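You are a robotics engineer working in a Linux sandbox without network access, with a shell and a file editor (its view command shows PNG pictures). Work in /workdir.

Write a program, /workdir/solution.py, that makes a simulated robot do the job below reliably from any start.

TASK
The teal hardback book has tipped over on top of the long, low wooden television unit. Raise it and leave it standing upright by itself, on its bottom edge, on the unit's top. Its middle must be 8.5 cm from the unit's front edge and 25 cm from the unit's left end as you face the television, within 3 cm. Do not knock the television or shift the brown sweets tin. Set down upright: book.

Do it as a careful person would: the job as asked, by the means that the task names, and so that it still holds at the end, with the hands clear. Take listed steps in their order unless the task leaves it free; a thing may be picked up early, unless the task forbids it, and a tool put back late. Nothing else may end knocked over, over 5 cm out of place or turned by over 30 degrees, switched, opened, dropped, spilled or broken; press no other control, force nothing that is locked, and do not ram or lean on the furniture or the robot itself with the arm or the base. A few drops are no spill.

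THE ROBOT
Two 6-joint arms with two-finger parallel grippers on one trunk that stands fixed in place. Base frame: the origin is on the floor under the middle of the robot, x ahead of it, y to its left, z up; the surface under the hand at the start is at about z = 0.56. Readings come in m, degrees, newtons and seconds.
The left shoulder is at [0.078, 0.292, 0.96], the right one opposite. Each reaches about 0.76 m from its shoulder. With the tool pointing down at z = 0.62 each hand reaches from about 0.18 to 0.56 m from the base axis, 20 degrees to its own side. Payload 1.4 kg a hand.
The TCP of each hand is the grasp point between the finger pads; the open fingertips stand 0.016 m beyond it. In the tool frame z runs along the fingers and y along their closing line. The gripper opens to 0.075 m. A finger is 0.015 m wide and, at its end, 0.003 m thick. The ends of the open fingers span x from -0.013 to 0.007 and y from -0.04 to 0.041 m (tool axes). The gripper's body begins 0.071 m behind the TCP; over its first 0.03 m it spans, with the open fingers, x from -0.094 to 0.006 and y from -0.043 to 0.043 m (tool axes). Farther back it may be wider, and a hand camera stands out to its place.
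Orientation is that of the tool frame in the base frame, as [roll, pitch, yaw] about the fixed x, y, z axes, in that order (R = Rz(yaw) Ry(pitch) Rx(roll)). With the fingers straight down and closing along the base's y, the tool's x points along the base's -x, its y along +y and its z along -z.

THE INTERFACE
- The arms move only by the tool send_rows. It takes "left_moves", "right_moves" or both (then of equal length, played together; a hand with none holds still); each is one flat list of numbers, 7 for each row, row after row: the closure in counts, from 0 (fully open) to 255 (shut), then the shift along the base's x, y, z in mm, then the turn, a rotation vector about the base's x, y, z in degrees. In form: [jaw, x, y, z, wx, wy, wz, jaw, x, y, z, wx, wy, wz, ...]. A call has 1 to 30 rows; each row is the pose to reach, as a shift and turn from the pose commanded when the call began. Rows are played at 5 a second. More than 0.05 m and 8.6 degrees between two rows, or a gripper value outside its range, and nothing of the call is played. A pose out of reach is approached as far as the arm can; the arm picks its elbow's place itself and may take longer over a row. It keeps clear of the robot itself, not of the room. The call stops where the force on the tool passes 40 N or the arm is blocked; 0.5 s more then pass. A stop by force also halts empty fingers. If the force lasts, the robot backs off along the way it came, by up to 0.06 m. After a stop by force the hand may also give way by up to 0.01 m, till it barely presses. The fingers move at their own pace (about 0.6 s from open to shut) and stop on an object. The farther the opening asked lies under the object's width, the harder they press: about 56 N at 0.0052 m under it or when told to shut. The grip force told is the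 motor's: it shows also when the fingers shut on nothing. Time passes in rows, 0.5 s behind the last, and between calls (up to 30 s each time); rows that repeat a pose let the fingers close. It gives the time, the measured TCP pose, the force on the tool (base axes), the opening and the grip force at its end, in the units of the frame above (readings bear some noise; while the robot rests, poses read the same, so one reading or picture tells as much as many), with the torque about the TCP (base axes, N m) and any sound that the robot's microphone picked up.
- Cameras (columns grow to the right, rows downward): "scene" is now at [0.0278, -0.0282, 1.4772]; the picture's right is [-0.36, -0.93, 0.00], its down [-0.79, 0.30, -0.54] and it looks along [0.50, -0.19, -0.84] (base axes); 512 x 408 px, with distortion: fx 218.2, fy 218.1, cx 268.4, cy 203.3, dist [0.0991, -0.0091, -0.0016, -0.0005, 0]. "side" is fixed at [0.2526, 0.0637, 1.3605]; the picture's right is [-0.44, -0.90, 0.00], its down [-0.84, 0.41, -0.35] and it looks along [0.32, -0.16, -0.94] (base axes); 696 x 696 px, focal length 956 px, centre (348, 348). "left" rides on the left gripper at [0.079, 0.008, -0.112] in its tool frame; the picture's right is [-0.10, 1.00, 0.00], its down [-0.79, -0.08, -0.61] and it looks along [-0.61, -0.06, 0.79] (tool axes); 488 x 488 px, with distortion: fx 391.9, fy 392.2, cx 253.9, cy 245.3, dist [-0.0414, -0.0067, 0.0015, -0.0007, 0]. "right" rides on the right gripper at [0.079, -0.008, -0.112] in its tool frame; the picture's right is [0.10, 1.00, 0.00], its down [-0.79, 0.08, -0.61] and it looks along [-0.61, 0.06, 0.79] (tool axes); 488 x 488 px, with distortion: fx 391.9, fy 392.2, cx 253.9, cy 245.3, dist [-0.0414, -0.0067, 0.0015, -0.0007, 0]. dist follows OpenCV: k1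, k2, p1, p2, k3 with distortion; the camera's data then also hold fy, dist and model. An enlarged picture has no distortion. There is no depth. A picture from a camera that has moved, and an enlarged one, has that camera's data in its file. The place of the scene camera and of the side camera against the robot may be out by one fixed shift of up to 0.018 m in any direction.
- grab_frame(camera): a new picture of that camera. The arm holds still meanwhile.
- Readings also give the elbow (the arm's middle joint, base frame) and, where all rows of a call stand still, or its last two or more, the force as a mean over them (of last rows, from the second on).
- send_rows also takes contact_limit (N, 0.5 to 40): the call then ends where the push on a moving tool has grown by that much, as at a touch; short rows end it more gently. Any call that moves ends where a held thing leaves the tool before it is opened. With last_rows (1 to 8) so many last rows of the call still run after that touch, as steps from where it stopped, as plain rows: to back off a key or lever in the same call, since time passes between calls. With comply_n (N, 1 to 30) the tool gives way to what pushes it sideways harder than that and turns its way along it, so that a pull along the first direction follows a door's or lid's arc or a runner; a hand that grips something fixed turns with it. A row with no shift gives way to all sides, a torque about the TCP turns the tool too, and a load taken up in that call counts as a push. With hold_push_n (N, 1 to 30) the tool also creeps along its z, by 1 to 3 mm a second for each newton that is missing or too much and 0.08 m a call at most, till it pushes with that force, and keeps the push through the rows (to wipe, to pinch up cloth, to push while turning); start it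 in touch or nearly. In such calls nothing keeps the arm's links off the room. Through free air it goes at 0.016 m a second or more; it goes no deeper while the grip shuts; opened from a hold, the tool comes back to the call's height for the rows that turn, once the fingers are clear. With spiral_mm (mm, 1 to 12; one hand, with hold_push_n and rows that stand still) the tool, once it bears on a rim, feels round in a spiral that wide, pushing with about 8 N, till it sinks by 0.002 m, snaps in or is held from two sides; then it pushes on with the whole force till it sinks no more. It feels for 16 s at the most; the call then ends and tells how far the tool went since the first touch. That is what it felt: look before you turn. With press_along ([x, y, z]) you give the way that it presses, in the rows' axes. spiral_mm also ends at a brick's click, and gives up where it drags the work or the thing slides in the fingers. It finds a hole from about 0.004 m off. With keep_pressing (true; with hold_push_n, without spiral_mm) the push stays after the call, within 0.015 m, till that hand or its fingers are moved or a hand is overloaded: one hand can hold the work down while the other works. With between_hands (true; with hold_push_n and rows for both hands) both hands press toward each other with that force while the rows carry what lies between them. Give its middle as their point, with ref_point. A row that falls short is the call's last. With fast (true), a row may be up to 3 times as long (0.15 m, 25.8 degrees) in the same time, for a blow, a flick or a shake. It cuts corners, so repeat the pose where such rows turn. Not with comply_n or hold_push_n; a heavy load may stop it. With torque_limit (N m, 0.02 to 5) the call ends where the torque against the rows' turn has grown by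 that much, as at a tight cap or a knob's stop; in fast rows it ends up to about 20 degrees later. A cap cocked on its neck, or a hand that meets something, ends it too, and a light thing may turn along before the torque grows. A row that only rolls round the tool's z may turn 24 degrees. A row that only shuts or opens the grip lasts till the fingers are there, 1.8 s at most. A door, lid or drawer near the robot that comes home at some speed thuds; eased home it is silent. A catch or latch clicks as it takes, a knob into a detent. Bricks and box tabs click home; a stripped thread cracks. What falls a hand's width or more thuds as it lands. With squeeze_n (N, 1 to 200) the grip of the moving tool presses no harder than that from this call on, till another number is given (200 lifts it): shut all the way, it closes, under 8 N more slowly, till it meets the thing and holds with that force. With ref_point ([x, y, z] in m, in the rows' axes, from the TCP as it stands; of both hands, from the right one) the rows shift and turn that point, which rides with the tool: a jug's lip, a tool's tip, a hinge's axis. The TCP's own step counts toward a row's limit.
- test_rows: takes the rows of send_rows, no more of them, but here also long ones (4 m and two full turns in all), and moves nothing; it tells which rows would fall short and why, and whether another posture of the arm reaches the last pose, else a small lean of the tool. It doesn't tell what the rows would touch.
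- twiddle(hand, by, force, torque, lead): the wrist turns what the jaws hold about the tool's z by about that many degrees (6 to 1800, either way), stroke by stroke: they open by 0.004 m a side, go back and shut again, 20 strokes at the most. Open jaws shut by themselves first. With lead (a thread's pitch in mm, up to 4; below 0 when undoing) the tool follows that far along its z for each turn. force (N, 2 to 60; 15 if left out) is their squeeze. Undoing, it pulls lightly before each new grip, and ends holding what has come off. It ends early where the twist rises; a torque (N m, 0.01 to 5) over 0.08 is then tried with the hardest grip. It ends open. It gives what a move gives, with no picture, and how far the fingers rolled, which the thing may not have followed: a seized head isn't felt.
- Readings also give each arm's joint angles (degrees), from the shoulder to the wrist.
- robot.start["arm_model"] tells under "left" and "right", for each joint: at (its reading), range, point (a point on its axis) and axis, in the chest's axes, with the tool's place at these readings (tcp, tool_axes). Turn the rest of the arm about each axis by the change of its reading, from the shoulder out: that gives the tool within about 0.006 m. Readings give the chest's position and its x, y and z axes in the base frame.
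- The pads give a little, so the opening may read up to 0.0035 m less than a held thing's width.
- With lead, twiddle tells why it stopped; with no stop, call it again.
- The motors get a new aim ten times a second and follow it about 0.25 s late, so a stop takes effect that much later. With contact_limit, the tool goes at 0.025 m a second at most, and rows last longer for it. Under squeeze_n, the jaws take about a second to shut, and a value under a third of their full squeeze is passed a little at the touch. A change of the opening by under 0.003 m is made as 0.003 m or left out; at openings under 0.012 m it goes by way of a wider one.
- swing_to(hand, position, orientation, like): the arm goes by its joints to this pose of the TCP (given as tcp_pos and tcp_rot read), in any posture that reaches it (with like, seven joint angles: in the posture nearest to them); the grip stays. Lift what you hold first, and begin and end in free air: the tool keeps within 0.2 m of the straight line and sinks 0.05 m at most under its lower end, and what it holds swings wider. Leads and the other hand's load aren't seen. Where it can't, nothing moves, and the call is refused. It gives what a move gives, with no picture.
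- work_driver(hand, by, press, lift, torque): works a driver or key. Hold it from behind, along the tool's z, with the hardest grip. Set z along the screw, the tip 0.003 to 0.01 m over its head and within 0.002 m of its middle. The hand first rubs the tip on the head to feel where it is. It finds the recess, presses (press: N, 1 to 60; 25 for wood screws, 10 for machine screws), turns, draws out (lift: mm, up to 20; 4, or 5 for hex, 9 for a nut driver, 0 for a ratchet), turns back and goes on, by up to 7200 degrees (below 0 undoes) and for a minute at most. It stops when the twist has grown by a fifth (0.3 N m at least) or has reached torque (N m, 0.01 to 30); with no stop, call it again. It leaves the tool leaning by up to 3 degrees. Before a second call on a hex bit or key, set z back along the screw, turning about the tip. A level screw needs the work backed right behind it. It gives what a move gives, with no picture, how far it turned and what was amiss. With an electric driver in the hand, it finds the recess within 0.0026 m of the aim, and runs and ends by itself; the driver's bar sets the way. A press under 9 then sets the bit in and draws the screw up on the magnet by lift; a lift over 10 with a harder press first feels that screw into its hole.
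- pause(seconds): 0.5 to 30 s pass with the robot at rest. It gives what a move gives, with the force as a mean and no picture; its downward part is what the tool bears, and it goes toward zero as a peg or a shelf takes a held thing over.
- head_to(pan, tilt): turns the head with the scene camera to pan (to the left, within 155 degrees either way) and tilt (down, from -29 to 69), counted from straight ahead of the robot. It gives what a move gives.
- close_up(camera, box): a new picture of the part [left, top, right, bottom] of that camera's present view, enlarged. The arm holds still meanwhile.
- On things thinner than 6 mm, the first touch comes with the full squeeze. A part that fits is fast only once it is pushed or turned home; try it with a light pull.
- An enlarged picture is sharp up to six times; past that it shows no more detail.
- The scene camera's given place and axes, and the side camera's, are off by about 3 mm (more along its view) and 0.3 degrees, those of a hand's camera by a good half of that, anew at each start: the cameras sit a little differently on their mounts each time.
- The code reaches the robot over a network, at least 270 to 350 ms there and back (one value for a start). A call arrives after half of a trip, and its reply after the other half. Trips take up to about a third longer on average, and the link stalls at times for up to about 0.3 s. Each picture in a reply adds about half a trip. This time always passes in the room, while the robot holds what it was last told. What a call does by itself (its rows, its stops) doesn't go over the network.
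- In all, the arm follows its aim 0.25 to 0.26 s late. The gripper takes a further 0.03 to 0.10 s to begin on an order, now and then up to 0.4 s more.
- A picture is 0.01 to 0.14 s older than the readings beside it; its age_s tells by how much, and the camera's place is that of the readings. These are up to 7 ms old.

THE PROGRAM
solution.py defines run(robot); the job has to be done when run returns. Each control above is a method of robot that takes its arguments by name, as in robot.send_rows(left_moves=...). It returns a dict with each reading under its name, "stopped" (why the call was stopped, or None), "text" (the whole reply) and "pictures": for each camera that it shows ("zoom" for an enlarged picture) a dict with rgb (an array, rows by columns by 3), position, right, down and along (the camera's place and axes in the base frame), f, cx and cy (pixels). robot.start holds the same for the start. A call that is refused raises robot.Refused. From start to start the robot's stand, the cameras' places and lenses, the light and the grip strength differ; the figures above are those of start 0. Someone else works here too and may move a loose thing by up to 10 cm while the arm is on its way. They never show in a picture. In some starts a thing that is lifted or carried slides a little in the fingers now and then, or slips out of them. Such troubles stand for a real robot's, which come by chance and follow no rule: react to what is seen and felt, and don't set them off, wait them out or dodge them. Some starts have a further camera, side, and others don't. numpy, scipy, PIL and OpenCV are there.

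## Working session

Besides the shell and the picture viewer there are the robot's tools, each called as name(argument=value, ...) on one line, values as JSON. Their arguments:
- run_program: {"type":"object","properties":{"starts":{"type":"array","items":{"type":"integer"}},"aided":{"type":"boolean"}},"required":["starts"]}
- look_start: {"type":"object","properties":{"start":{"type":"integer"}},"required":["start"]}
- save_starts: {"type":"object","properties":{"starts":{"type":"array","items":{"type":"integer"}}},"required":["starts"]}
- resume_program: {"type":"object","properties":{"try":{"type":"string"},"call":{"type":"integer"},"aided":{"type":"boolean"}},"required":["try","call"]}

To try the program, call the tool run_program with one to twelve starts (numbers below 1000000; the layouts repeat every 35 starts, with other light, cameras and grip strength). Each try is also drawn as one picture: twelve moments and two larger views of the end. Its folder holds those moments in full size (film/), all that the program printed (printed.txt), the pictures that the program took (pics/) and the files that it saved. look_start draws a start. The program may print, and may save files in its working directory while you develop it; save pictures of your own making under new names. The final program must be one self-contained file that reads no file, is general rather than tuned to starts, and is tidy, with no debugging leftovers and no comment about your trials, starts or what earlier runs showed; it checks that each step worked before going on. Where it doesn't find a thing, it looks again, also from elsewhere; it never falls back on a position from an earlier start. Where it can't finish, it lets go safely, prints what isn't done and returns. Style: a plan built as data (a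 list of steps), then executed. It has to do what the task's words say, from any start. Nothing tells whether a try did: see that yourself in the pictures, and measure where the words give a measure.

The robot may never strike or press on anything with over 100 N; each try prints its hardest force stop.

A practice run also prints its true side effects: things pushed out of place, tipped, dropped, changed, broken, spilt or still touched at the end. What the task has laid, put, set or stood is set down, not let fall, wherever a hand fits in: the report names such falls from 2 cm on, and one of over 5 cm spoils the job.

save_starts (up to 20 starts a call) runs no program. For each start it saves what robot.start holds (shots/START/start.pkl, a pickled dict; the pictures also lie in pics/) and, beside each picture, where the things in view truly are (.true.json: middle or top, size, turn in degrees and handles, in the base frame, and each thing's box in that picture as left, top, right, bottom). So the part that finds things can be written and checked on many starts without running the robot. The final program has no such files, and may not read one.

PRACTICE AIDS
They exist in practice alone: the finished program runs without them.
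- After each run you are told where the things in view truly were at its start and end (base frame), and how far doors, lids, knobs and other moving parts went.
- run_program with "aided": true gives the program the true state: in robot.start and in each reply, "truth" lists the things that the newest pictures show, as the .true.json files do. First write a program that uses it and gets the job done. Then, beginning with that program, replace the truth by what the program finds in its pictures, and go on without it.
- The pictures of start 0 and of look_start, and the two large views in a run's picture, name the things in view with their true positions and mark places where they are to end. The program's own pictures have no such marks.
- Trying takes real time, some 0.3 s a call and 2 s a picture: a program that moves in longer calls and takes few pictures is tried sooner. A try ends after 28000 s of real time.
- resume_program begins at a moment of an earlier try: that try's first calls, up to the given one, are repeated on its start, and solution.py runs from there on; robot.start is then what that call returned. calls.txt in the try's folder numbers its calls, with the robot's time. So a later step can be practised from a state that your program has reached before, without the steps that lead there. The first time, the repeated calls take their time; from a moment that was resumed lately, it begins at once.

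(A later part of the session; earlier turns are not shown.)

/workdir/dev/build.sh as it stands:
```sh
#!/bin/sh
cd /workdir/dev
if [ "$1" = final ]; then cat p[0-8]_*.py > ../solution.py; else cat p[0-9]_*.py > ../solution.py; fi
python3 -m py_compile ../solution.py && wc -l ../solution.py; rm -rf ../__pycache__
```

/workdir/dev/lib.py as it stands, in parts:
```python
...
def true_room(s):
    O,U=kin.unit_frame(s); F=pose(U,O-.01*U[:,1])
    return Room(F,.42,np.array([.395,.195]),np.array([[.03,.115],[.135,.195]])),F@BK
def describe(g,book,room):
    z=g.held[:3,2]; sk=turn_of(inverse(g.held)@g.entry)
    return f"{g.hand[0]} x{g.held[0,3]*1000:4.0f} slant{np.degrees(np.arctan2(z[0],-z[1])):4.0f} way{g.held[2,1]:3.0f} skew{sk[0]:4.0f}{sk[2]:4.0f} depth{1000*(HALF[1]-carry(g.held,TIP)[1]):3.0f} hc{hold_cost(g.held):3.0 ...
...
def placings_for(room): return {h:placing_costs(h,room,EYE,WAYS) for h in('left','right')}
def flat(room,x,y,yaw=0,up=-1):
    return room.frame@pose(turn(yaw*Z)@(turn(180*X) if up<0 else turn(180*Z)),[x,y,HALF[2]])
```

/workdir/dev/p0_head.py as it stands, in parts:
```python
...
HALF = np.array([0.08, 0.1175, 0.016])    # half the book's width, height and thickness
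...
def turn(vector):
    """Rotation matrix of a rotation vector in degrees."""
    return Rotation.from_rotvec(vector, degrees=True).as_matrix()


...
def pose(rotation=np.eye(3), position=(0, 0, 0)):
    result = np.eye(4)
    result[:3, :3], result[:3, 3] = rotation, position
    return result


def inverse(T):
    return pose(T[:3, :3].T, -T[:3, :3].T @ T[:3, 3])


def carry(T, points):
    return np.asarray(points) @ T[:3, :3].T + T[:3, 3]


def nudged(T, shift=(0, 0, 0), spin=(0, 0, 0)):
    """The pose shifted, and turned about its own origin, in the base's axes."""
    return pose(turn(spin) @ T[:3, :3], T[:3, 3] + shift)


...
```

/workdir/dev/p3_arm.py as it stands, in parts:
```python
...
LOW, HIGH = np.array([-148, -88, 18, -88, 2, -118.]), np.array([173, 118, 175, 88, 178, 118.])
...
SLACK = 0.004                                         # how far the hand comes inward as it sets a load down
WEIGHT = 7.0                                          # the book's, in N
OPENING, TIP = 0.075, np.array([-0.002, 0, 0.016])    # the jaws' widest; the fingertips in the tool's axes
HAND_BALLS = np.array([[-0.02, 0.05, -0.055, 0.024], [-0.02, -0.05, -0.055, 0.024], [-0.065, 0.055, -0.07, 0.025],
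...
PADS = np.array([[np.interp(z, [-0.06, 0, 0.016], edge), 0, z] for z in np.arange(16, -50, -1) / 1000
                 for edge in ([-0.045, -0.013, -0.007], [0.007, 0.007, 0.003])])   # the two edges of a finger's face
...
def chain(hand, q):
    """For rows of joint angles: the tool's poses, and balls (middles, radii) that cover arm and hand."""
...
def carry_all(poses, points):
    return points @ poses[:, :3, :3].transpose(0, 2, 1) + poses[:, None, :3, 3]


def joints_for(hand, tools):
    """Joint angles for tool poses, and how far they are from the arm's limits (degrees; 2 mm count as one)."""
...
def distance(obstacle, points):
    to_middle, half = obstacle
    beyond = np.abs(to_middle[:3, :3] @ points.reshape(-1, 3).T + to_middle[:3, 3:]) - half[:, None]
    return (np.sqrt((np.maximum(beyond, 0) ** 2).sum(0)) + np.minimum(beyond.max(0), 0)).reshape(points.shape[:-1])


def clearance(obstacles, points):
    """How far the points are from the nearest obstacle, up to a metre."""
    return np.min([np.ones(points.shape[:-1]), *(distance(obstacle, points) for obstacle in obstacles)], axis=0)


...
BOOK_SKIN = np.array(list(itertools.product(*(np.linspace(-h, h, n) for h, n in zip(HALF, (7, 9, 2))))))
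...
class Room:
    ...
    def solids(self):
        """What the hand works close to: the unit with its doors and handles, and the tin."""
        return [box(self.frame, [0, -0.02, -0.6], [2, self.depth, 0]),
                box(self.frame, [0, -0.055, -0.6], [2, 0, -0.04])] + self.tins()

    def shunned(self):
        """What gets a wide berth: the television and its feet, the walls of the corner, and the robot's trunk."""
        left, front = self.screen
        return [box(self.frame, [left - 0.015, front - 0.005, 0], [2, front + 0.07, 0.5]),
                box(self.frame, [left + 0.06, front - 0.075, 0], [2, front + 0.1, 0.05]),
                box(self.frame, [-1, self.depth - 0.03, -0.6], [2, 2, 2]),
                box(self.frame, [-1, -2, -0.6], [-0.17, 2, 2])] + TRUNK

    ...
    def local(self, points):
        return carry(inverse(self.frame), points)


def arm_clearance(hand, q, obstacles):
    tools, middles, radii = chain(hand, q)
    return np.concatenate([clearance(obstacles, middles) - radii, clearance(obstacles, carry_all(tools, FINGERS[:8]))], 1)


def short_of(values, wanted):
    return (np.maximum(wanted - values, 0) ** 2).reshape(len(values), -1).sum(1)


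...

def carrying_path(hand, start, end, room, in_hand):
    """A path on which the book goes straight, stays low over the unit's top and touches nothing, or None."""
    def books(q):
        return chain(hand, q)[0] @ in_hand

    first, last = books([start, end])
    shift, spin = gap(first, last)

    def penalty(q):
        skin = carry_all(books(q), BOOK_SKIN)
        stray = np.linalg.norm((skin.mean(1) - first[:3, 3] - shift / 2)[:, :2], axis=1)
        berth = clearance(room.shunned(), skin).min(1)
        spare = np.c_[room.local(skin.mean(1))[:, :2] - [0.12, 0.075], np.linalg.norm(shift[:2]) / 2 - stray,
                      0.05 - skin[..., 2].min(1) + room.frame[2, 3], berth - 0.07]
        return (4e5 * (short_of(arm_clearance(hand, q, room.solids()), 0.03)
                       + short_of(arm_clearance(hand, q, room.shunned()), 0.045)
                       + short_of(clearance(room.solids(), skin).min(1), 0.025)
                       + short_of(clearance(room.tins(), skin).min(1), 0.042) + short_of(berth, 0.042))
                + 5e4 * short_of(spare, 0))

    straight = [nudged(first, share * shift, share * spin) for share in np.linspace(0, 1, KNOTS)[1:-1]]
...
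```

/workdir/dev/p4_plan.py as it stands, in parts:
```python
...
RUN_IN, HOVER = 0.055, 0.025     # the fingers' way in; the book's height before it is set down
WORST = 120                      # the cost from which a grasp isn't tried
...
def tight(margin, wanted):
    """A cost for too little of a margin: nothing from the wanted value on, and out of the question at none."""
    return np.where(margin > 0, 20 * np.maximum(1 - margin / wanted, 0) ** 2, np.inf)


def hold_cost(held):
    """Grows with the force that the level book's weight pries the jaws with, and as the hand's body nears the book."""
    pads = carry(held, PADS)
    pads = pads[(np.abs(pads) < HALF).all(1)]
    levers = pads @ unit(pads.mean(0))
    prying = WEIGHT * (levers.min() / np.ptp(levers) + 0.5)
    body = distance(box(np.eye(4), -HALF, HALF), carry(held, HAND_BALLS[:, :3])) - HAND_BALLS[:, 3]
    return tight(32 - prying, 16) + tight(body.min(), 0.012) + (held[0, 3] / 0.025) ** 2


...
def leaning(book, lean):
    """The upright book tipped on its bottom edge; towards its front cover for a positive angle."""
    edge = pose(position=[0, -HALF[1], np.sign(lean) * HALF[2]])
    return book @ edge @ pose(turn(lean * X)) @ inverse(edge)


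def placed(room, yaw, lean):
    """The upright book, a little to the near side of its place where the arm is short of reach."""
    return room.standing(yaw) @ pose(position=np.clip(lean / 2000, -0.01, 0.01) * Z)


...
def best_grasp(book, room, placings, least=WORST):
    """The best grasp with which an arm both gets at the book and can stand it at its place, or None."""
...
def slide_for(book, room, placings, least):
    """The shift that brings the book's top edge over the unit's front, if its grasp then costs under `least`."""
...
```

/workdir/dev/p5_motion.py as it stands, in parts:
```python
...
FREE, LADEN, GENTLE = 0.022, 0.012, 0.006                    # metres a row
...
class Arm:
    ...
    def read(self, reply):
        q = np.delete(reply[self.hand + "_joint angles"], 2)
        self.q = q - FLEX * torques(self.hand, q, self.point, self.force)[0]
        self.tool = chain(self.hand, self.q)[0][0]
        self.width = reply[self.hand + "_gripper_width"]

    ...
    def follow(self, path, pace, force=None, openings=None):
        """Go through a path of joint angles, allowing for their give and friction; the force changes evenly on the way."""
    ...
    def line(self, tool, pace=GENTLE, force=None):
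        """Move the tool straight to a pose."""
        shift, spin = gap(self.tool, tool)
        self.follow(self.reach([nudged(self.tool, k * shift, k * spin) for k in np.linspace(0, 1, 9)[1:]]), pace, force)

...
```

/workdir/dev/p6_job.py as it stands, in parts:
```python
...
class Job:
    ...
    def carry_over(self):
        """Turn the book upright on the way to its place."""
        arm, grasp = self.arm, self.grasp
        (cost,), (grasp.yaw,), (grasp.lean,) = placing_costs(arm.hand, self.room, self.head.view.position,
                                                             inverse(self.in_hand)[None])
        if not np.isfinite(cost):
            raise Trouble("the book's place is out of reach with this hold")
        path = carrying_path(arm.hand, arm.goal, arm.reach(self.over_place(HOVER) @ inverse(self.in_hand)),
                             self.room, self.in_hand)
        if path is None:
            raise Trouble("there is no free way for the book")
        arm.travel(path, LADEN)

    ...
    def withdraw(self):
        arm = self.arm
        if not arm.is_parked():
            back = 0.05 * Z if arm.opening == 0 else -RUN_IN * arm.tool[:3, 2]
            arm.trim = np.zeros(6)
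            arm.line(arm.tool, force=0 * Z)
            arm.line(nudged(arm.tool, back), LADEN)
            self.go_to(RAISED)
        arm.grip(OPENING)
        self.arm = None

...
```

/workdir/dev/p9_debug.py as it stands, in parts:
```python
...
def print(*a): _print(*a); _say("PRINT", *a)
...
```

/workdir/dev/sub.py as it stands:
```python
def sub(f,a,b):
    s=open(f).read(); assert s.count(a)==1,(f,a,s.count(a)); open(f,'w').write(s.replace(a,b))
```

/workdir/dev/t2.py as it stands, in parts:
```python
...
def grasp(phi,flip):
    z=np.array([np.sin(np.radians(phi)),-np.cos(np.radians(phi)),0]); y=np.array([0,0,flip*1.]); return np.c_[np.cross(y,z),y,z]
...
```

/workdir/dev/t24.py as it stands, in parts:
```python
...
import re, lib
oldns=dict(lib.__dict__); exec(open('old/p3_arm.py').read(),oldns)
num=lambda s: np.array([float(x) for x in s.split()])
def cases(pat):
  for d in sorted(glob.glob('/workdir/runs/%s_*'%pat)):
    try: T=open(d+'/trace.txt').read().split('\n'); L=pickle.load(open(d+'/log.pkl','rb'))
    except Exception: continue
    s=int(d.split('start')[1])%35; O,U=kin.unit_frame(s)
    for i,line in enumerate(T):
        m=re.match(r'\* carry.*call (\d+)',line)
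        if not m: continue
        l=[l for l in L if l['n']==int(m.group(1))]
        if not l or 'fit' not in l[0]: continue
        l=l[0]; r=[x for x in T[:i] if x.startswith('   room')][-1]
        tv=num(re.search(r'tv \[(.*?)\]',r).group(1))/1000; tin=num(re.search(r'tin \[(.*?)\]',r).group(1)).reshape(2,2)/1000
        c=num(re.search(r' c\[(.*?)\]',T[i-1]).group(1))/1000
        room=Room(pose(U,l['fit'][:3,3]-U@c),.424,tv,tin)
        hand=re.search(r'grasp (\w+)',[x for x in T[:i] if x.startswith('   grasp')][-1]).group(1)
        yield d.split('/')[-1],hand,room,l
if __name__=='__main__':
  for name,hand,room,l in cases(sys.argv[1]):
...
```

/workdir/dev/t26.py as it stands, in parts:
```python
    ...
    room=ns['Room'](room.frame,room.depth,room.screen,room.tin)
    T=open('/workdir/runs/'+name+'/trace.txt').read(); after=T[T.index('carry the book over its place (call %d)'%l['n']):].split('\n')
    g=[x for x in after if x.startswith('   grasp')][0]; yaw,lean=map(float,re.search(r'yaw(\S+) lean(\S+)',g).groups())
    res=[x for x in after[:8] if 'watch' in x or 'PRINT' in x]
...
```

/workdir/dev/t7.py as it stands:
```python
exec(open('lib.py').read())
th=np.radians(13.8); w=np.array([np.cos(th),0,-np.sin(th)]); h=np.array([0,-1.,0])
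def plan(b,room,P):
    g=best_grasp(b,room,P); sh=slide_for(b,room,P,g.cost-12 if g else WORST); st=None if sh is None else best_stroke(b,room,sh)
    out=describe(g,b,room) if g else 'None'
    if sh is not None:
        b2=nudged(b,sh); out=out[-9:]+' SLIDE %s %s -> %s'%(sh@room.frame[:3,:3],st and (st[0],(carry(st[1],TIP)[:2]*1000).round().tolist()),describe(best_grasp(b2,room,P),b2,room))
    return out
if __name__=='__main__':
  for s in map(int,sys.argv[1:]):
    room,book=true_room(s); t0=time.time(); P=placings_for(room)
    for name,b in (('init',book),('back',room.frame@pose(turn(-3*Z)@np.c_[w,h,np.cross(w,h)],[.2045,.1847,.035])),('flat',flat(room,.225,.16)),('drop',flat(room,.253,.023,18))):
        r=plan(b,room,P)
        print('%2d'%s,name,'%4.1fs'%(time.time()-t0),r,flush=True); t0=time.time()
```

```bash
cd /workdir/dev; cp p[0-9]_*.py old/; ./build.sh; (python3 t7.py 28 5 12 21 23 > /tmp/t7_before_a.txt & python3 t7.py 29 32 33 0 3 24 > /tmp/t7_before_b.txt; wait); cat /tmp/t7_before_?.txt
```

```text
1506 ../solution.py
28 init  7.7s l x -60 slant  30 way -1 skew   0 -20 depth 32 hc  7 room  9 pick  9 yaw  90 lean  0 place 13 cost 30.6
28 back  2.6s cost 67.6 SLIDE [-0.    -0.088  0.   ] ('right', [50.0, 40.0]) -> l x -48 slant  18 way  1 skew -15  -5 depth 27 hc  6 room  8 pick 15 yaw  40 lean 16 place  9 cost 38.1
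28 flat  3.5s None SLIDE [ 0.045 -0.108  0.   ] ('right', [25.0, 20.0]) -> l x -48 slant  36 way -1 skew  10 -10 depth 31 hc  4 room 10 pick 10 yaw  80 lean  0 place 15 cost 15.6
28 drop  1.2s l x -24 slant  60 way -1 skew  10 -15 depth 31 hc  1 room 14 pick 12 yaw  60 lean  0 place 24 cost  9.1
 5 init  5.6s l x -48 slant  18 way  1 skew -10  -0 depth 27 hc  6 room 10 pick 13 yaw  40 lean 12 place  7 cost 25.9
 5 back  2.4s cost 64.6 SLIDE [-0.    -0.088  0.   ] ('right', [50.0, 60.0]) -> l x -48 slant  18 way  1 skew -10  -5 depth 27 hc  6 room  7 pick 15 yaw  40 lean 12 place  7 cost 32.7
 5 flat  4.1s None SLIDE [ 0.    -0.109  0.   ] ('right', [-0.0, 20.0]) -> l x -12 slant  42 way -1 skew   5 -10 depth 25 hc  4 room 10 pick  8 yaw  80 lean  0 place 15 cost 17.9
 5 drop  1.2s l x -24 slant  60 way -1 skew  10 -15 depth 31 hc  1 room 14 pick 10 yaw  50 lean  0 place 15 cost  9.4
12 init  5.5s l x -48 slant   6 way  1 skew -15   0 depth 33 hc  5 room 10 pick 11 yaw  40 lean 20 place 10 cost 33.5
12 back  2.3s cost 87.0 SLIDE [ 0.    -0.088  0.   ] ('right', [50.0, 60.0]) -> l x -60 slant   6 way  1 skew -15   0 depth 27 hc 13 room  8 pick 16 yaw  40 lean 20 place 12 cost 38.8
12 flat  3.6s None SLIDE [ 0.045 -0.109  0.   ] ('right', [25.0, 20.0]) -> l x -36 slant  36 way -1 skew   5 -10 depth 25 hc  6 room 11 pick  9 yaw  90 lean  0 place 15 cost 18.5
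12 drop  1.2s l x  -0 slant  60 way -1 skew   5  -5 depth 31 hc  2 room 13 pick  6 yaw  60 lean  0 place 14 cost  9.5
21 init  5.6s l x -48 slant   6 way  1 skew -10  -0 depth 33 hc  5 room  9 pick 12 yaw  40 lean 16 place 10 cost 24.8
21 back  2.4s cost 65.4 SLIDE [-0.    -0.088  0.   ] ('right', [50.0, 40.0]) -> l x -48 slant  12 way  1 skew -15  -5 depth 27 hc  8 room  7 pick 17 yaw  40 lean 16 place 12 cost 31.9
21 flat  3.5s None SLIDE [ 0.045 -0.109  0.   ] ('right', [25.0, 20.0]) -> l x -24 slant  36 way -1 skew   5 -10 depth 31 hc  1 room  9 pick  8 yaw  90 lean  0 place 18 cost 15.3
21 drop  1.3s l x -36 slant  54 way -1 skew   5 -10 depth 37 hc  2 room 15 pick  7 yaw  60 lean  0 place 24 cost 10.9
23 init  5.5s l x -48 slant  12 way  1 skew -15  -0 depth 27 hc  8 room 10 pick 12 yaw  40 lean 16 place  9 cost 28.2
23 back  2.4s cost 73.5 SLIDE [-0.    -0.088  0.   ] ('right', [50.0, 40.0]) -> l x -48 slant  18 way  1 skew -15  -0 depth 27 hc  6 room  6 pick 12 yaw  40 lean 16 place 11 cost 34.0
23 flat  3.8s None SLIDE [ 0.045 -0.108  0.   ] ('right', [25.0, 20.0]) -> l x -36 slant  36 way -1 skew   5 -10 depth 25 hc  6 room 11 pick  8 yaw  80 lean  0 place 16 cost 16.3
23 drop  1.1s l x  -0 slant  60 way -1 skew   5 -10 depth 31 hc  2 room 14 pick  8 yaw  60 lean  0 place 19 cost  8.9
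29 init  7.6s l x -48 slant  12 way  1 skew -15  -0 depth 27 hc  8 room 10 pick 12 yaw  40 lean 16 place  9 cost 29.6
29 back  2.3s cost 74.3 SLIDE [ 0.    -0.088  0.   ] ('right', [50.0, 60.0]) -> l x -48 slant  18 way  1 skew -15  -0 depth 27 hc  6 room  6 pick 12 yaw  40 lean 16 place 10 cost 35.2
29 flat  3.8s None SLIDE [ 0.045 -0.108  0.   ] ('right', [25.0, 20.0]) -> l x -36 slant  36 way -1 skew   5 -10 depth 25 hc  6 room 11 pick  8 yaw  80 lean  0 place 15 cost 16.7
29 drop  1.2s l x  -0 slant  60 way -1 skew   5 -10 depth 31 hc  2 room 14 pick  8 yaw  60 lean  0 place 18 cost  8.8
32 init  5.6s l x -48 slant   6 way  1 skew -15   0 depth 33 hc  5 room 10 pick 14 yaw  40 lean 20 place 13 cost 30.5
32 back  2.3s cost 75.6 SLIDE [ 0.    -0.088  0.   ] ('right', [50.0, 40.0]) -> l x -48 slant  12 way  1 skew -15  -5 depth 27 hc  8 room  7 pick 15 yaw  40 lean 16 place  8 cost 37.1
32 flat  3.7s None SLIDE [ 0.045 -0.109  0.   ] ('right', [25.0, 20.0]) -> l x -24 slant  36 way -1 skew   5  -5 depth 31 hc  1 room  9 pick  8 yaw  90 lean  0 place 14 cost 17.1
32 drop  1.2s l x -36 slant  54 way -1 skew   5 -10 depth 31 hc  2 room 18 pick  8 yaw  60 lean  0 place 20 cost  9.7
33 init  5.6s l x -48 slant   6 way  1 skew -15   0 depth 33 hc  5 room 10 pick 14 yaw  40 lean 20 place 12 cost 31.2
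33 back  2.4s cost 79.3 SLIDE [-0.    -0.088  0.   ] ('right', [50.0, 60.0]) -> l x -48 slant  12 way  1 skew -15  -5 depth 27 hc  8 room  7 pick 15 yaw  40 lean 20 place 13 cost 37.9
33 flat  3.6s None SLIDE [ 0.045 -0.108  0.   ] ('right', [25.0, 20.0]) -> l x -36 slant  36 way -1 skew   5  -5 depth 25 hc  6 room 11 pick  7 yaw  90 lean  0 place 18 cost 17.3
33 drop  1.2s l x  -0 slant  60 way -1 skew   5  -5 depth 31 hc  2 room 13 pick  6 yaw  60 lean  0 place 16 cost  9.8
 0 init  5.5s l x -48 slant  24 way  1 skew  -5  -0 depth 27 hc  6 room 10 pick 17 yaw  40 lean  4 place 15 cost 10.6
 0 back  2.8s cost 35.1 SLIDE [-0.    -0.088  0.   ] ('right', [50.0, 40.0]) -> l x -48 slant  24 way  1 skew -10  -5 depth 27 hc  6 room  7 pick 20 yaw  40 lean  4 place 15 cost 18.7
 0 flat  3.9s None SLIDE [ 0.    -0.108  0.   ] ('right', [25.0, -0.0]) -> l x -24 slant  24 way  1 skew -10  -0 depth 27 hc  3 room 11 pick 12 yaw  40 lean  4 place 12 cost 10.4
 0 drop  1.2s l x -24 slant  48 way  1 skew -10   0 depth 28 hc  2 room 16 pick 12 yaw  40 lean  0 place 12 cost  5.4
 3 init  5.6s r x -60 slant -18 way  1 skew -20  10 depth 38 hc  7 room  9 pick 11 yaw  10 lean  0 place 56 cost 22.1
 3 back  1.5s r x -60 slant  -6 way  1 skew -25   5 depth 32 hc  9 room  6 pick 21 yaw  10 lean  0 place 54 cost 34.2
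 3 flat  2.6s None SLIDE [ 0.    -0.108  0.   ] ('right', [0.0, 0.0]) -> r x -12 slant -36 way  1 skew -15  -0 depth 31 hc  2 room  9 pick 13 yaw  10 lean  0 place 28 cost 11.8
 3 drop  1.2s r x -24 slant -30 way  1 skew -15   5 depth 38 hc  1 room 14 pick 13 yaw  60 lean  0 place 40 cost  9.1
24 init  5.7s l x -48 slant  54 way  1 skew  -5  -0 depth 34 hc  4 room 11 pick 16 yaw  20 lean  0 place 33 cost  6.1
24 back  1.4s l x -60 slant  36 way  1 skew -15   5 depth 34 hc  9 room  8 pick 21 yaw  10 lean  0 place 32 cost 21.7
24 flat  2.2s None SLIDE [-0.    -0.109  0.   ] ('left', [0.0, 0.0]) -> l x -24 slant  12 way  1 skew -10   0 depth 33 hc  2 room 11 pick 10 yaw   0 lean  0 place 44 cost  6.1
24 drop  1.1s l x -24 slant  42 way  1 skew -10  -0 depth 28 hc  1 room 16 pick 10 yaw  10 lean  0 place 33 cost  4.7
```

```bash
cd /workdir/dev; python3 t26.py 031 2>&1 | cut -c1-200; python3 t26.py 032 2>&1 | cut -c1-220
```

```text
031_start143 r way1 c [-58.  96.] r16.5 tq [  2.  -7. -15. -19. -20. -25. -30. -38. -40.] max/r 24 ztop185 held [-57.1  97.1  -3.6] [-0.3  1.5  1. ]
031_start145 l way1 c [-43. 105.] r12.6 tq [ 19.  11.   4.  -1.  -6.  -9. -13. -21. -27.] max/r 22 ztop166 held [-46.5 105.7  14.5] [-3.5  1.8 -1. ]
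031_start152 l way1 c [-42. 105.] r11.5 tq [ 22.  13.   5.  -2.  -7. -10. -16. -23. -27.] max/r 24 ztop167 held [-46.4 104.9  13.9] [-1.1  0.6  2. ]
031_start152 l way-1 c [-19.  98.] r19.2 tq [-14. -14. -13. -13. -13. -13. -13. -13. -13.] max/r 7 ztop148 held [-12.   92.4  13.4] [-0.2 -0.4  1.5]
031_start157 r way1 c [-52.  99.] r14.9 tq [  9.  -2. -11. -16. -17. -20. -23. -30. -36.] max/r 24 ztop186 held [-48.9  88.9   4.8] [-1.7  0.6 -0.9]
031_start160 r way1 c [-55.  94.] r17.4 tq [  5.  -5. -13. -17. -18. -22. -27. -32. -38.] max/r 22 ztop186 held [-48.6  89.9   0.3] [-1.2  3.7  0.4]
031_start161 l way1 c [-43. 104.] r12.5 tq [ 20.   9.   0.  -6.  -9. -11. -16. -25. -29.] max/r 23 ztop175 held [-38.9 102.8   4.5] [ 2.5  0.5 -0.5]
031_start163 l way1 c [-42. 104.] r13.1 tq [ 19.  10.   1.  -4.  -8. -11. -15. -24. -28.] max/r 22 ztop173 held [-41.  103.9   8.2] [-1.4  0.1 -1. ]
031_start168 l way1 c [-44. 105.] r11.2 tq [ 18.   9.   2.  -3.  -7. -10. -14. -22. -28.] max/r 25 ztop166 held [-45.8 105.7  12.9] [0.1 3.3 3.2]
031_start168 r way1 c [-1. 93.] r19.6 tq [ 0.  0. -0. -1. -1. -1. -1. -1. -1.] max/r 1 ztop148 held [-6.1 83.1  6.9] [1.2 1.  3.8]
031_start169 l way1 c [-45. 102.] r13.4 tq [ 15.   6.  -2.  -7. -10. -12. -18. -26. -30.] max/r 22 ztop169 held [-47.7  87.9   8.6] [0.2 1.6 2.9]
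031_start170 r way1 c [-52.  96.] r16.0 tq [  3.  -6. -14. -18. -18. -21. -24. -33. -37.] max/r 23 ztop186 held [-55.4 109.3  -9.2] [1.1 3.2 1.1]
031_start172 l way1 c [-41. 103.] r13.2 tq [ 21.  12.   3.  -2.  -6.  -9. -13. -21. -27.] max/r 21 ztop170 held [-43.  106.4   8.6] [-3.8  1.3 -1.3]
031_start173 l way1 c [-37. 107.] r10.4 tq [ 19.   9.   1.  -4.  -6.  -7. -11. -19. -24.] max/r 23 ztop172 held [-44.  101.3  11.3] [-1.1  1.  -1.4]
032_start180 l way-1 c [-53. 102.] r13.3 tq [ -3. -26. -45. -58. -65. -65. -59. -50. -37.] max/r 50 ztop186 held [-67.9  93.5  12.1] [  2.9 -25.2   0.4]
032_start198 l way-1 c [-53. 103.] r12.5 tq [ -0. -31. -56. -71. -74. -70. -61. -49. -37.] max/r 59 ztop171 held [-54.5 103.7   9.9] [  2.7 -16.7   0.1]
032_start203 l way-1 c [-53. 105.] r11.0 tq [  1. -25. -47. -62. -68. -66. -59. -49. -37.] max/r 62 ztop168 held [-55.  108.4   8.9] [-1.   2.4  4.2] ook doesn't show in the hand.
Traceback (most recent call last):
  File "/workdir/dev/t26.py", line 3, in <module>
    for name,hand,room,l in cases(sys.argv[1]):
                            ~~~~~^^^^^^^^^^^^^
  File "/workdir/dev/t24.py", line 16, in cases
    tv=num(re.search(r'tv \[(.*?)\]',r).group(1))/1000; tin=num(re.search(r'tin \[(.*?)\]',r).group(1)).reshape(2,2)/1000
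                                                                ^^^^^^^^^^^^^^^^^^^^^^^^^^^^^^^^^^^
AttributeError: 'NoneType' object has no attribute 'group'
```

```bash
cd /workdir/dev; python3 - <<'E'
from sub import sub
sub('p3_arm.py','''def carrying_path(hand, start, end, room, in_hand):
    """A path on which the book goes straight, stays low over the unit's top and touches nothing, or None."""
''','''def bearing(held):
    """The points of a finger's face that bear on the cover, in the book's axes."""
    pads = carry(held, PADS)[:, :2]
    return pads[(np.abs(pads) < HALF[:2]).all(1)]


def swivelling(held, ups):
    """The friction that keeps the book from swivelling between the pads, for rows of the upward direction in its axes."""
    pads = bearing(held)
    if len(pads) < 4:
        return np.full(len(ups), 2 * MOST_FRICTION)
    x, y = pads.mean(0)
    return WEIGHT * np.abs(ups @ [-y, x, 0]) / np.linalg.norm(pads - [x, y], axis=1).mean()


def carrying_path(hand, start, end, room, in_hand):
    """A path on which the book goes straight, hangs well, stays low over the top and touches nothing, or None."""
''')
sub('p3_arm.py','''                + 5e4 * short_of(spare, 0))
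''','''                + 5e4 * short_of(spare, 0) + short_of(-swivelling(inverse(in_hand), poses[:, 2, :3]), -0.7 * MOST_FRICTION))
''')
sub('p3_arm.py','''        skin = carry_all(books(q), BOOK_SKIN)
        stray''','''        poses = books(q)
        skin = carry_all(poses, BOOK_SKIN)
        stray''')
sub('p3_arm.py','''WEIGHT = 7.0                                          # the book's, in N
''','''WEIGHT, MOST_FRICTION = 7.0, 35.0                     # the book's weight and what the pads are trusted with, in N
''')
sub('t24.py',"        tv=num(","        if 'tin None' in r: continue\n        tv=num(")
E
cat > t27.py <<'E'
from t24 import *
np.set_printoptions(precision=0)
def report(hand,room,book,in_hand,yaw,lean):
    held=inverse(in_hand)
    start=joints_for(hand,book@held)[0]; end=joints_for(hand,nudged(leaning(placed(room,yaw,lean),lean),HOVER*Z)@held)[0]
    t=time.time(); path=carrying_path(hand,start,end,room,in_hand); t=time.time()-t
    if path is None: return 'NONE'
    B=chain(hand,path)[0]@in_hand; skin=carry_all(B,BOOK_SKIN); mid=room.local(skin.mean(1))*1000
    return 'sw%s max%3.0f '%(swivelling(held,B[::3,2,:3]),swivelling(held,B[:,2,:3]).max())+'len%4.0f dq%4.0f step%3.0f y%4.0f..%3.0f high%3.0f top%3.0f tin%3.0f tv%3.0f lim%3.0f %.1fs'%(np.linalg.norm(np.diff(mid,axis=0),axis=1).sum(),np.linalg.norm(np.diff(path,axis=0),axis=1).sum(),np.abs(np.diff(path,axis=0)).max(),mid[:,1].min(),mid[:,1].max(),1000*(skin[...,2].min(1).max()-room.frame[2,3]),1000*distance(room.solids()[0],skin[2:-2]).min(),1000*distance(room.solids()[2],skin[2:-2]).min(),1000*clearance(room.shunned(),skin).min(),np.minimum(path-LOW,HIGH-path).min(),t)
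if __name__=='__main__':
  for pat in sys.argv[1:]:
   for name,hand,room,l in cases(pat):
    T=open('/workdir/runs/'+name+'/trace.txt').read(); after=T[T.index('carry the book over its place (call %d)'%l['n']):].split('\n')
    g=[x for x in after if x.startswith('   grasp')][0]; yaw,lean=map(float,re.search(r'yaw(\S+) lean(\S+)',g).groups())
    print(name,hand[0],re.search(r'way\S+',g).group(0),yaw,report(hand,room,l['fit'],inverse(l['tool'])@l['fit'],yaw,lean),flush=True)
E
python3 t27.py 032 031
```

```text
032_start180 l way-1 70.0 sw[ 2. 14. 22. 25. 22. 20. 24. 25. 28.] max 28 len 247 dq 160 step  6 y  87..176 high 72 top 25 tin 39 tv 68 lim 13 1.0s
032_start198 l way-1 90.0 sw[ 0. 14. 24. 25. 22. 24. 24. 25. 30.] max 30 len 280 dq 207 step  7 y  76..172 high 73 top 23 tin 39 tv 69 lim 10 1.0s
032_start203 l way-1 80.0 sw[ 1. 11. 17. 18. 16. 18. 21. 25. 33.] max 33 len 263 dq 194 step  8 y  74..168 high 57 top 25 tin 41 tv 68 lim  7 1.0s
032_start203 l way-1 90.0 sw[16.  3.  8. 16. 22. 25. 25. 23. 17.] max 25 len 249 dq 122 step  4 y  95..196 high 29 top 25 tin 42 tv 70 lim 17 1.0s
032_start215 l way-1 80.0 sw[ 1. 11. 22. 25. 25. 24. 25. 25. 29.] max 29 len 278 dq 177 step  7 y  76..170 high 74 top 25 tin 39 tv 77 lim 11 1.0s
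032_start238 l way-1 60.0 sw[ 2. 11. 21. 25. 25. 26. 25. 25. 28.] max 28 len 271 dq 161 step  6 y  81..174 high 73 top 25 tin 39 tv 57 lim 10 0.9s
032_start238 l way-1 60.0 sw[ 1.  7. 15. 21. 24. 24. 22. 18. 14.] max 24 len  99 dq 128 step  4 y  71.. 99 high 51 top 25 tin 42 tv 72 lim 12 1.3s
031_start143 r way1 30.0 sw[ 1.  5.  9. 12. 12. 15. 18. 23. 24.] max 24 len 240 dq 139 step  5 y  73..148 high 59 top 35 tin 41 tv 94 lim 14 1.6s
031_start145 l way1 30.0 sw[15.  8.  3.  1.  5.  7. 10. 17. 22.] max 22 len 203 dq  97 step  3 y  44..143 high 56 top 33 tin 41 tv 66 lim 15 1.0s
031_start152 l way1 40.0 sw[19. 11.  4.  2.  6.  9. 14. 20. 24.] max 24 len 187 dq 102 step  4 y  50..142 high 56 top 29 tin 41 tv 68 lim  9 1.0s
031_start152 l way-1 60.0 sw[7. 7. 7. 7. 7. 7. 7. 7. 7.] max  7 len  27 dq  21 step  1 y  72.. 95 high 29 top 25 tin 85 tv 80 lim 36 0.4s
031_start157 r way1 20.0 sw[ 6.  1.  7. 10. 11. 13. 16. 20. 24.] max 24 len 238 dq 134 step  4 y  74..154 high 58 top 36 tin 41 tv 85 lim 18 0.8s
031_start160 r way1 20.0 sw[ 3.  3.  7. 10. 10. 12. 16. 18. 22.] max 22 len 222 dq 129 step  4 y  74..148 high 58 top 38 tin 40 tv 85 lim 18 1.5s
031_start161 l way1 40.0 sw[16.  7.  0.  5.  7.  9. 13. 20. 23.] max 23 len 218 dq 119 step  4 y  64..153 high 58 top 32 tin 41 tv 68 lim 12 1.0s
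031_start163 l way1 40.0 sw[14.  7.  1.  3.  6.  9. 12. 18. 22.] max 22 len 206 dq 108 step  4 y  64..148 high 57 top 29 tin 41 tv 67 lim 10 1.0s
031_start168 l way1 30.0 sw[16.  8.  2.  3.  6.  9. 12. 20. 25.] max 25 len 227 dq 109 step  4 y  44..151 high 56 top 30 tin 41 tv 66 lim 18 1.0s
031_start168 r way1 10.0 sw[0. 0. 0. 0. 0. 0. 1. 1. 0.] max  1 len  30 dq  20 step  1 y  69.. 95 high 28 top 25 tin 42 tv 88 lim 51 0.8s
031_start169 l way1 40.0 sw[11.  4.  1.  5.  7.  9. 13. 20. 22.] max 22 len 215 dq 116 step  4 y  56..151 high 57 top 35 tin 41 tv 65 lim 12 1.0s
031_start170 r way1 20.0 sw[ 2.  4.  9. 11. 11. 13. 15. 21. 23.] max 23 len 253 dq 121 step  4 y  72..154 high 58 top 37 tin 41 tv 82 lim 19 1.0s
031_start172 l way1 30.0 sw[16.  9.  3.  2.  5.  7. 10. 16. 21.] max 21 len 203 dq 105 step  3 y  51..145 high 56 top 28 tin 41 tv 66 lim 19 1.0s
031_start173 l way1 40.0 sw[18.  8.  1.  4.  6.  7. 10. 18. 23.] max 23 len 235 dq 123 step  4 y  56..157 high 58 top 30 tin 41 tv 66 lim  7 1.0s
```

```bash
cd /workdir/dev; python3 - <<'E'
from sub import sub
sub('p3_arm.py','''    if len(pads) < 4:
        return np.full(len(ups), 2 * MOST_FRICTION)
''','')
sub('p3_arm.py','def carrying_path(hand, start, end, room, in_hand):','def carrying_path(hand, start, end, room, in_hand, held):')
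sub('p3_arm.py','''                + 5e4 * short_of(spare, 0) + short_of(-swivelling(inverse(in_hand), poses[:, 2, :3]), -0.7 * MOST_FRICTION))
''','''                + 5e4 * short_of(spare, 0) + short_of(MOST_FRICTION - swivelling(held, poses[:, 2, :3]), 11))
''')
sub('p4_plan.py','''    """Grows with the force that the level book's weight pries the jaws with, and as the hand's body nears the book."""
    pads = carry(held, PADS)
    pads = pads[(np.abs(pads) < HALF).all(1)]
''','''    """Grows as the level book pries the jaws, as the hanging book tends to swivel, and as the hand's body nears it."""
    pads = bearing(held)
''')
sub('p4_plan.py','''    return tight(32 - prying, 16) + tight(body.min(), 0.012) + (held[0, 3] / 0.025) ** 2
''','''    return (tight(32 - prying, 16) + tight(MOST_FRICTION - swivelling(held, Y), 12) + tight(body.min(), 0.012)
            + (held[0, 3] / 0.025) ** 2)
''')
sub('p6_job.py','''                             self.room, self.in_hand)''','''                             self.room, self.in_hand, grasp.held)''')
sub('p6_job.py','''            arm.line(nudged(arm.tool, back), LADEN)
''','''            way_out = np.array([nudged(arm.tool, share * back) for share in np.linspace(0, 1, 9)[1:]])
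            arm.follow(np.clip(joints_for(arm.hand, way_out)[0], LOW, HIGH), LADEN)
''')
sub('t27.py','room,in_hand); t=','room,in_hand,held); t=')
E
cat > t28.py <<'E'
from t27 import *
th=np.radians(13.8); w=np.array([np.cos(th),0,-np.sin(th)]); h=np.array([0,-1.,0])
for s in map(int,sys.argv[1:]):
    room,book=true_room(s); P=placings_for(room)
    for name,b in (('init',book),('back',room.frame@pose(turn(-3*Z)@np.c_[w,h,np.cross(w,h)],[.2045,.1847,.035])),('flat',flat(room,.225,.16)),('drop',flat(room,.253,.023,18))):
        g=best_grasp(b,room,P); sh=slide_for(b,room,P,g.cost-12 if g else WORST)
        if sh is not None: b=nudged(b,sh); g=best_grasp(b,room,P)
        rise=next(r for r in np.arange(0,.2,.004) if clearance(room.solids(),carry(b,BOOK_SKIN)+r*Z).min()>.024)
        print('%2d'%s,name,describe(g,b,room),'\n      ',report(g.hand,room,nudged(b,rise*Z),inverse(g.held),g.yaw,g.lean),flush=True)
E
(python3 t28.py 28 5 12 21 > /tmp/a.txt & python3 t28.py 32 0 3 24 > /tmp/b.txt; wait); cat /tmp/a.txt /tmp/b.txt
```

```text
28 init l x -48 slant  12 way  1 skew -15  -0 depth 33 hc  5 room 10 pick 15 yaw  40 lean 16 place  6 cost 34.5 
       sw[15.  6.  3. 10. 12. 12. 15. 21. 25.] max 25 len 240 dq 146 step  5 y  64..153 high 60 top 42 tin 40 tv 62 lim  5 2.4s
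28 back l x -48 slant  18 way  1 skew -15  -5 depth 27 hc  9 room  8 pick 15 yaw  40 lean 16 place  9 cost 41.0 
       sw[13.  6.  2.  8.  9. 11. 16. 23. 27.] max 27 len 191 dq 152 step  5 y  64..124 high 57 top 40 tin 41 tv 65 lim  4 2.5s
28 flat l x -24 slant  42 way -1 skew   5 -10 depth 25 hc  4 room 10 pick  6 yaw  80 lean  0 place 15 cost 20.1 
       sw[ 0. 11. 21. 26. 26. 25. 22. 18. 13.] max 26 len 189 dq 188 step  6 y  51..106 high 63 top 25 tin 40 tv 58 lim  0 2.1s
28 drop l x -24 slant  60 way -1 skew  10 -15 depth 31 hc  1 room 14 pick 12 yaw  60 lean  0 place 24 cost  9.1 
       NONE
 5 init l x -48 slant  18 way  1 skew -15  -0 depth 33 hc  5 room 10 pick 13 yaw  40 lean 12 place  7 cost 26.9 
       sw[15.  5.  4. 10. 12. 12. 15. 22. 25.] max 25 len 232 dq 141 step  5 y  71..152 high 60 top 42 tin 40 tv 63 lim  7 1.7s
 5 back l x -48 slant  24 way  1 skew -15  -5 depth 27 hc  8 room  7 pick 12 yaw  40 lean 12 place  9 cost 34.6 
       sw[12.  5.  2.  7.  9. 12. 18. 23. 26.] max 26 len 187 dq 148 step  5 y  71..124 high 57 top 41 tin 41 tv 64 lim  5 1.6s
 5 flat l x -12 slant  42 way -1 skew   5 -10 depth 25 hc  4 room 10 pick  8 yaw  80 lean  0 place 15 cost 17.9 
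       NONE
 5 drop l x -24 slant  60 way -1 skew  10 -15 depth 31 hc  1 room 14 pick 10 yaw  50 lean  0 place 15 cost  9.4 
       NONE
12 init l x -48 slant   6 way  1 skew -15   0 depth 33 hc  6 room 10 pick 11 yaw  40 lean 20 place 10 cost 35.0 
       NONE
12 back l x -48 slant   6 way  1 skew -15   0 depth 33 hc  6 room -1 pick 16 yaw  40 lean 20 place 10 cost 41.9 
       sw[12.  6.  1.  7. 10. 12. 17. 23. 25.] max 25 len 202 dq 163 step  5 y  56..125 high 59 top 40 tin 40 tv 62 lim  1 1.9s
12 flat l x -36 slant  36 way -1 skew   5 -10 depth 25 hc  6 room 11 pick  9 yaw  90 lean  0 place 15 cost 18.5 
       NONE
12 drop l x  -0 slant  60 way -1 skew   5  -5 depth 31 hc  2 room 13 pick  6 yaw  60 lean  0 place 14 cost  9.5 
       NONE
21 init l x -48 slant   6 way  1 skew -15   0 depth 39 hc  4 room  8 pick 14 yaw  40 lean 16 place 10 cost 25.5 
       sw[14.  5.  4. 10. 12. 11. 14. 20. 23.] max 23 len 243 dq 154 step  5 y  64..153 high 60 top 43 tin 40 tv 64 lim  2 1.7s
21 back l x -36 slant  18 way  1 skew -15  -5 depth 27 hc  5 room  6 pick 14 yaw  40 lean 16 place 12 cost 33.2 
       sw[13.  8.  1.  4.  7.  9. 18. 22. 21.] max 22 len 196 dq 154 step  5 y  64..125 high 61 top 36 tin 40 tv 59 lim  3 1.7s
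21 flat l x -24 slant  36 way -1 skew   5 -10 depth 31 hc  1 room  9 pick  8 yaw  90 lean  0 place 18 cost 15.3 
       NONE
21 drop l x -36 slant  54 way -1 skew   5 -10 depth 37 hc  2 room 15 pick  7 yaw  60 lean  0 place 24 cost 10.9 
       NONE
32 init l x -48 slant   6 way  1 skew -15   0 depth 33 hc  6 room 10 pick 14 yaw  40 lean 20 place 13 cost 32.0 
       sw[16.  6.  3. 10. 12. 11. 14. 21. 25.] max 25 len 251 dq 154 step  5 y  56..153 high 60 top 45 tin 41 tv 62 lim  1 2.3s
32 back l x -48 slant  12 way  1 skew -15  -0 depth 33 hc  5 room  5 pick 15 yaw  40 lean 16 place  8 cost 38.8 
       NONE
32 flat l x -24 slant  36 way -1 skew   5  -5 depth 31 hc  1 room  9 pick  8 yaw  90 lean  0 place 14 cost 17.1 
       NONE
32 drop l x -36 slant  54 way -1 skew   5 -10 depth 31 hc  2 room 18 pick  8 yaw  60 lean  0 place 20 cost  9.7 
       NONE
 0 init l x -48 slant  24 way  1 skew -10  -0 depth 39 hc  5 room 10 pick 16 yaw  40 lean  4 place 15 cost 11.2 
       sw[14.  4.  4. 10. 12. 13. 20. 24. 24.] max 24 len 228 dq 140 step  5 y  87..152 high 62 top 25 tin 40 tv 62 lim 14 1.6s
 0 back l x -48 slant  24 way  1 skew -10  -5 depth 27 hc  8 room  7 pick 20 yaw  40 lean  4 place 15 cost 20.5 
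       sw[12.  5.  3.  8. 10. 13. 21. 25. 27.] max 27 len 198 dq 163 step  5 y  86..125 high 59 top 32 tin 40 tv 64 lim 13 1.6s
 0 flat l x -24 slant  24 way  1 skew -10  -0 depth 27 hc  3 room 11 pick 12 yaw  40 lean  4 place 12 cost 10.4 
       NONE
 0 drop l x -24 slant  48 way  1 skew -10   0 depth 28 hc  2 room 16 pick 12 yaw  40 lean  0 place 12 cost  5.4 
       NONE
 3 init r x -48 slant -18 way  1 skew -20   5 depth 38 hc  5 room  7 pick 12 yaw  10 lean  0 place 53 cost 23.5 
       NONE
 3 back r x -36 slant   0 way  1 skew -30   0 depth 26 hc  8 room  6 pick 27 yaw  10 lean  0 place 48 cost 38.6 
       NONE
 3 flat r x -12 slant -36 way  1 skew -15  -0 depth 31 hc  2 room  9 pick 13 yaw  10 lean  0 place 28 cost 11.8 
       NONE
 3 drop r x -24 slant -30 way  1 skew -15   5 depth 38 hc  1 room 14 pick 13 yaw  60 lean  0 place 40 cost  9.1 
       NONE
24 init l x -48 slant  54 way  1 skew  -5  -0 depth 34 hc  4 room 11 pick 16 yaw  20 lean  0 place 33 cost  6.1 
       sw[13. 10.  3.  3.  8. 11. 15. 22. 23.] max 24 len 218 dq 149 step  6 y  95..144 high 57 top 36 tin 40 tv 65 lim  1 1.8s
24 back l x -48 slant  36 way  1 skew -10   5 depth 40 hc  4 room  5 pick 16 yaw  10 lean  0 place 35 cost 26.4 
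       sw[10.  1.  7. 12. 15. 17. 18. 24. 24.] max 24 len 221 dq 116 step  5 y  95..190 high 55 top 24 tin 40 tv 49 lim  7 1.5s
24 flat l x -24 slant  12 way  1 skew -10   0 depth 33 hc  2 room 11 pick 10 yaw   0 lean  0 place 44 cost  6.1 
       NONE
24 drop l x -24 slant  42 way  1 skew -10  -0 depth 28 hc  1 room 16 pick 10 yaw  10 lean  0 place 33 cost  4.7 
       sw[ 0.  7.  4.  1.  7. 12. 15. 16. 13.] max 16 len 166 dq 177 step  7 y  23.. 95 high 60 top 25 tin 41 tv 64 lim  6 2.4s
```

```bash
cd /workdir/dev; python3 - <<'E'
from sub import sub
sub('p3_arm.py','7.0, 35.0','7.0, 40.0')
sub('p3_arm.py','poses[:, 2, :3]), 11))','poses[:, 2, :3]), 14))')
E
cat > t29.py <<'E'
from t27 import *
import lib
np.set_printoptions(precision=0)
sp=lib.smooth_path
def spy(d,p):
    r=sp(d,p); PATHS.append((d,r)); return r
lib.smooth_path=spy
for s,name in ((3,'init'),(0,'flat'),(12,'init'),(21,'flat')):
    room,b=true_room(s); P=placings_for(room)
    if name=='flat': b=flat(room,.225,.16)
    g=best_grasp(b,room,P); sh=slide_for(b,room,P,g.cost-12 if g else WORST)
    if sh is not None: b=nudged(b,sh); g=best_grasp(b,room,P)
    rise=next(r for r in np.arange(0,.2,.004) if clearance(room.solids(),carry(b,BOOK_SKIN)+r*Z).min()>.024)
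    PATHS=[]
    print(s,name,describe(g,b,room),report(g.hand,room,nudged(b,rise*Z),inverse(g.held),g.yaw,g.lean))
    for d,path in PATHS:
        skin=carry_all(chain(g.hand,path[2:-2])[0]@inverse(g.held),BOOK_SKIN)
        print('   ',1000*np.array([clearance(room.solids(), skin).min(),clearance(room.shunned(), skin).min(),arm_clearance(g.hand, path[2:-2], room.solids() + room.shunned()).min()]),np.minimum(path-LOW,HIGH-path).min(0))
    print(np.c_[PATHS[0][0],PATHS[0][1]][::3])
E
python3 t29.py
```

```text
3 init r x -60 slant -18 way  1 skew -20  10 depth 38 hc  8 room  9 pick 11 yaw  10 lean  0 place 56 cost 22.2 NONE
    [ 18.  67. 100.] [136. -10.  -4. -92.   5. -41.]
    [ 18.  67. 100.] [136. -10.  -4. -92.   5. -41.]
[[ 22. 128.  14. 180. 173. 159.  22. 128.  14. 180. 173. 159.]
 [ 23.  77.  87.  38. 174.  42.  18.  85.  60.  86. 170.  86.]
 [ 22.  59. 110.   6. 163.  15.  14.  72.  67.  74. 159.  72.]
 [ 19.  45. 120.   0. 151.   6.   9.  61.  75.  63. 148.  58.]
 [ 15.  34. 126.   1. 138.   0.   4.  52.  83.  53. 137.  44.]
 [ 10.  25. 127.   6. 124.  -5.  -2.  43.  92.  43. 126.  29.]
 [  3.  20. 126.  11. 110. -10.  -7.  33. 101.  34. 114.  15.]
 [ -5.  19. 122.  18.  96. -15. -11.  26. 111.  27. 101.  -1.]
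 [-11.  25. 118.  20.  83. -21. -11.  25. 118.  20.  83. -21.]]
0 flat l x -24 slant  24 way  1 skew -10  -0 depth 27 hc  3 room 11 pick 12 yaw  40 lean  4 place 12 cost 10.4 NONE
    [25. 57. 42.] [147.  11.  40.  -3.  13.  12.]
    [24. 57. 42.] [147.  11.  40.  -3.  13.  12.]
[[  5. 107.  73. -91.  21.  90.   5. 107.  73. -91.  21.  90.]
 [  7.  91.  95. -78.  27.  81.   7.  95.  78. -68.  16.  90.]
 [ 10.  75. 109. -64.  35.  79.   6.  85.  83. -48.  15.  88.]
 [ 13.  61. 115. -48.  43.  81.   7.  76.  87. -30.  20.  84.]
 [ 16.  51. 115. -29.  50.  84.  10.  66.  88. -12.  28.  80.]
 [ 19.  45. 109.  -9.  56.  89.  13.  58.  86.   7.  38.  82.]
 [ 22.  44.  97.  11.  62.  95.  16.  55.  79.  25.  48.  88.]
 [ 24.  49.  80.  31.  65. 101.  21.  59.  69.  38.  58.  97.]
 [ 26.  62.  58.  50.  68. 106.  26.  62.  58.  50.  68. 106.]]
12 init l x -48 slant   6 way  1 skew -15   0 depth 33 hc  5 room 10 pick 11 yaw  40 lean 20 place 10 cost 33.5 NONE
    [40. 64. 48.] [141.  -1.   7.  37.  39.   9.]
    [40. 58. 46.] [141.  -1.   7.  37.  39.   9.]
[[  8. 119.  25. -51.  41.  69.   8. 119.  25. -51.  41.  69.]
 [ 10.  92.  72. -61.  49.  69.  11. 106.  38. -40.  42.  70.]
 [ 13.  79.  89. -57.  58.  71.  13.  95.  49. -29.  45.  70.]
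 [ 17.  68. 100. -50.  66.  74.  16.  84.  58. -18.  52.  70.]
 [ 20.  58. 105. -38.  74.  79.  19.  74.  64.  -8.  62.  70.]
 [ 24.  51. 106. -23.  81.  86.  24.  64.  69.   0.  75.  73.]
 [ 27.  46. 101.  -6.  86.  93.  28.  56.  74.  10.  85.  82.]
 [ 30.  44.  93.  13.  89. 101.  30.  51.  80.  19.  89.  95.]
 [ 32.  49.  82.  28.  91. 109.  32.  49.  82.  28.  91. 109.]]
21 flat l x -24 slant  36 way -1 skew   5 -10 depth 31 hc  1 room  9 pick  8 yaw  90 lean  0 place 18 cost 15.3 NONE
    [25. 55. 47.] [141.   3.  37.  -5.  12.  28.]
    [25. 56. 47.] [141.   3.  37.  -5.  11.  28.]
[[ 12. 115.  68. -93.  15. -90.  12. 115.  68. -93.  15. -90.]
 [ 16.  94.  99. -98.  28. -83.  12.  95.  79. -75.  14. -87.]
 [ 21.  79. 116. -94.  41. -75.  12.  79.  91. -58.  16. -80.]
 [ 25.  63. 124. -81.  53. -66.  14.  64.  98. -41.  24. -75.]
 [ 29.  50. 125. -62.  63. -56.  19.  54.  98. -22.  37. -66.]
 [ 32.  42. 118. -39.  71. -45.  23.  51.  90.  -6.  48. -53.]
 [ 33.  41. 103. -16.  76. -35.  26.  53.  79.   8.  58. -39.]
 [ 33.  47.  83.   6.  79. -25.  29.  57.  67.  19.  69. -27.]
 [ 32.  62.  55.  28.  79. -15.  32.  62.  55.  28.  79. -15.]]
```

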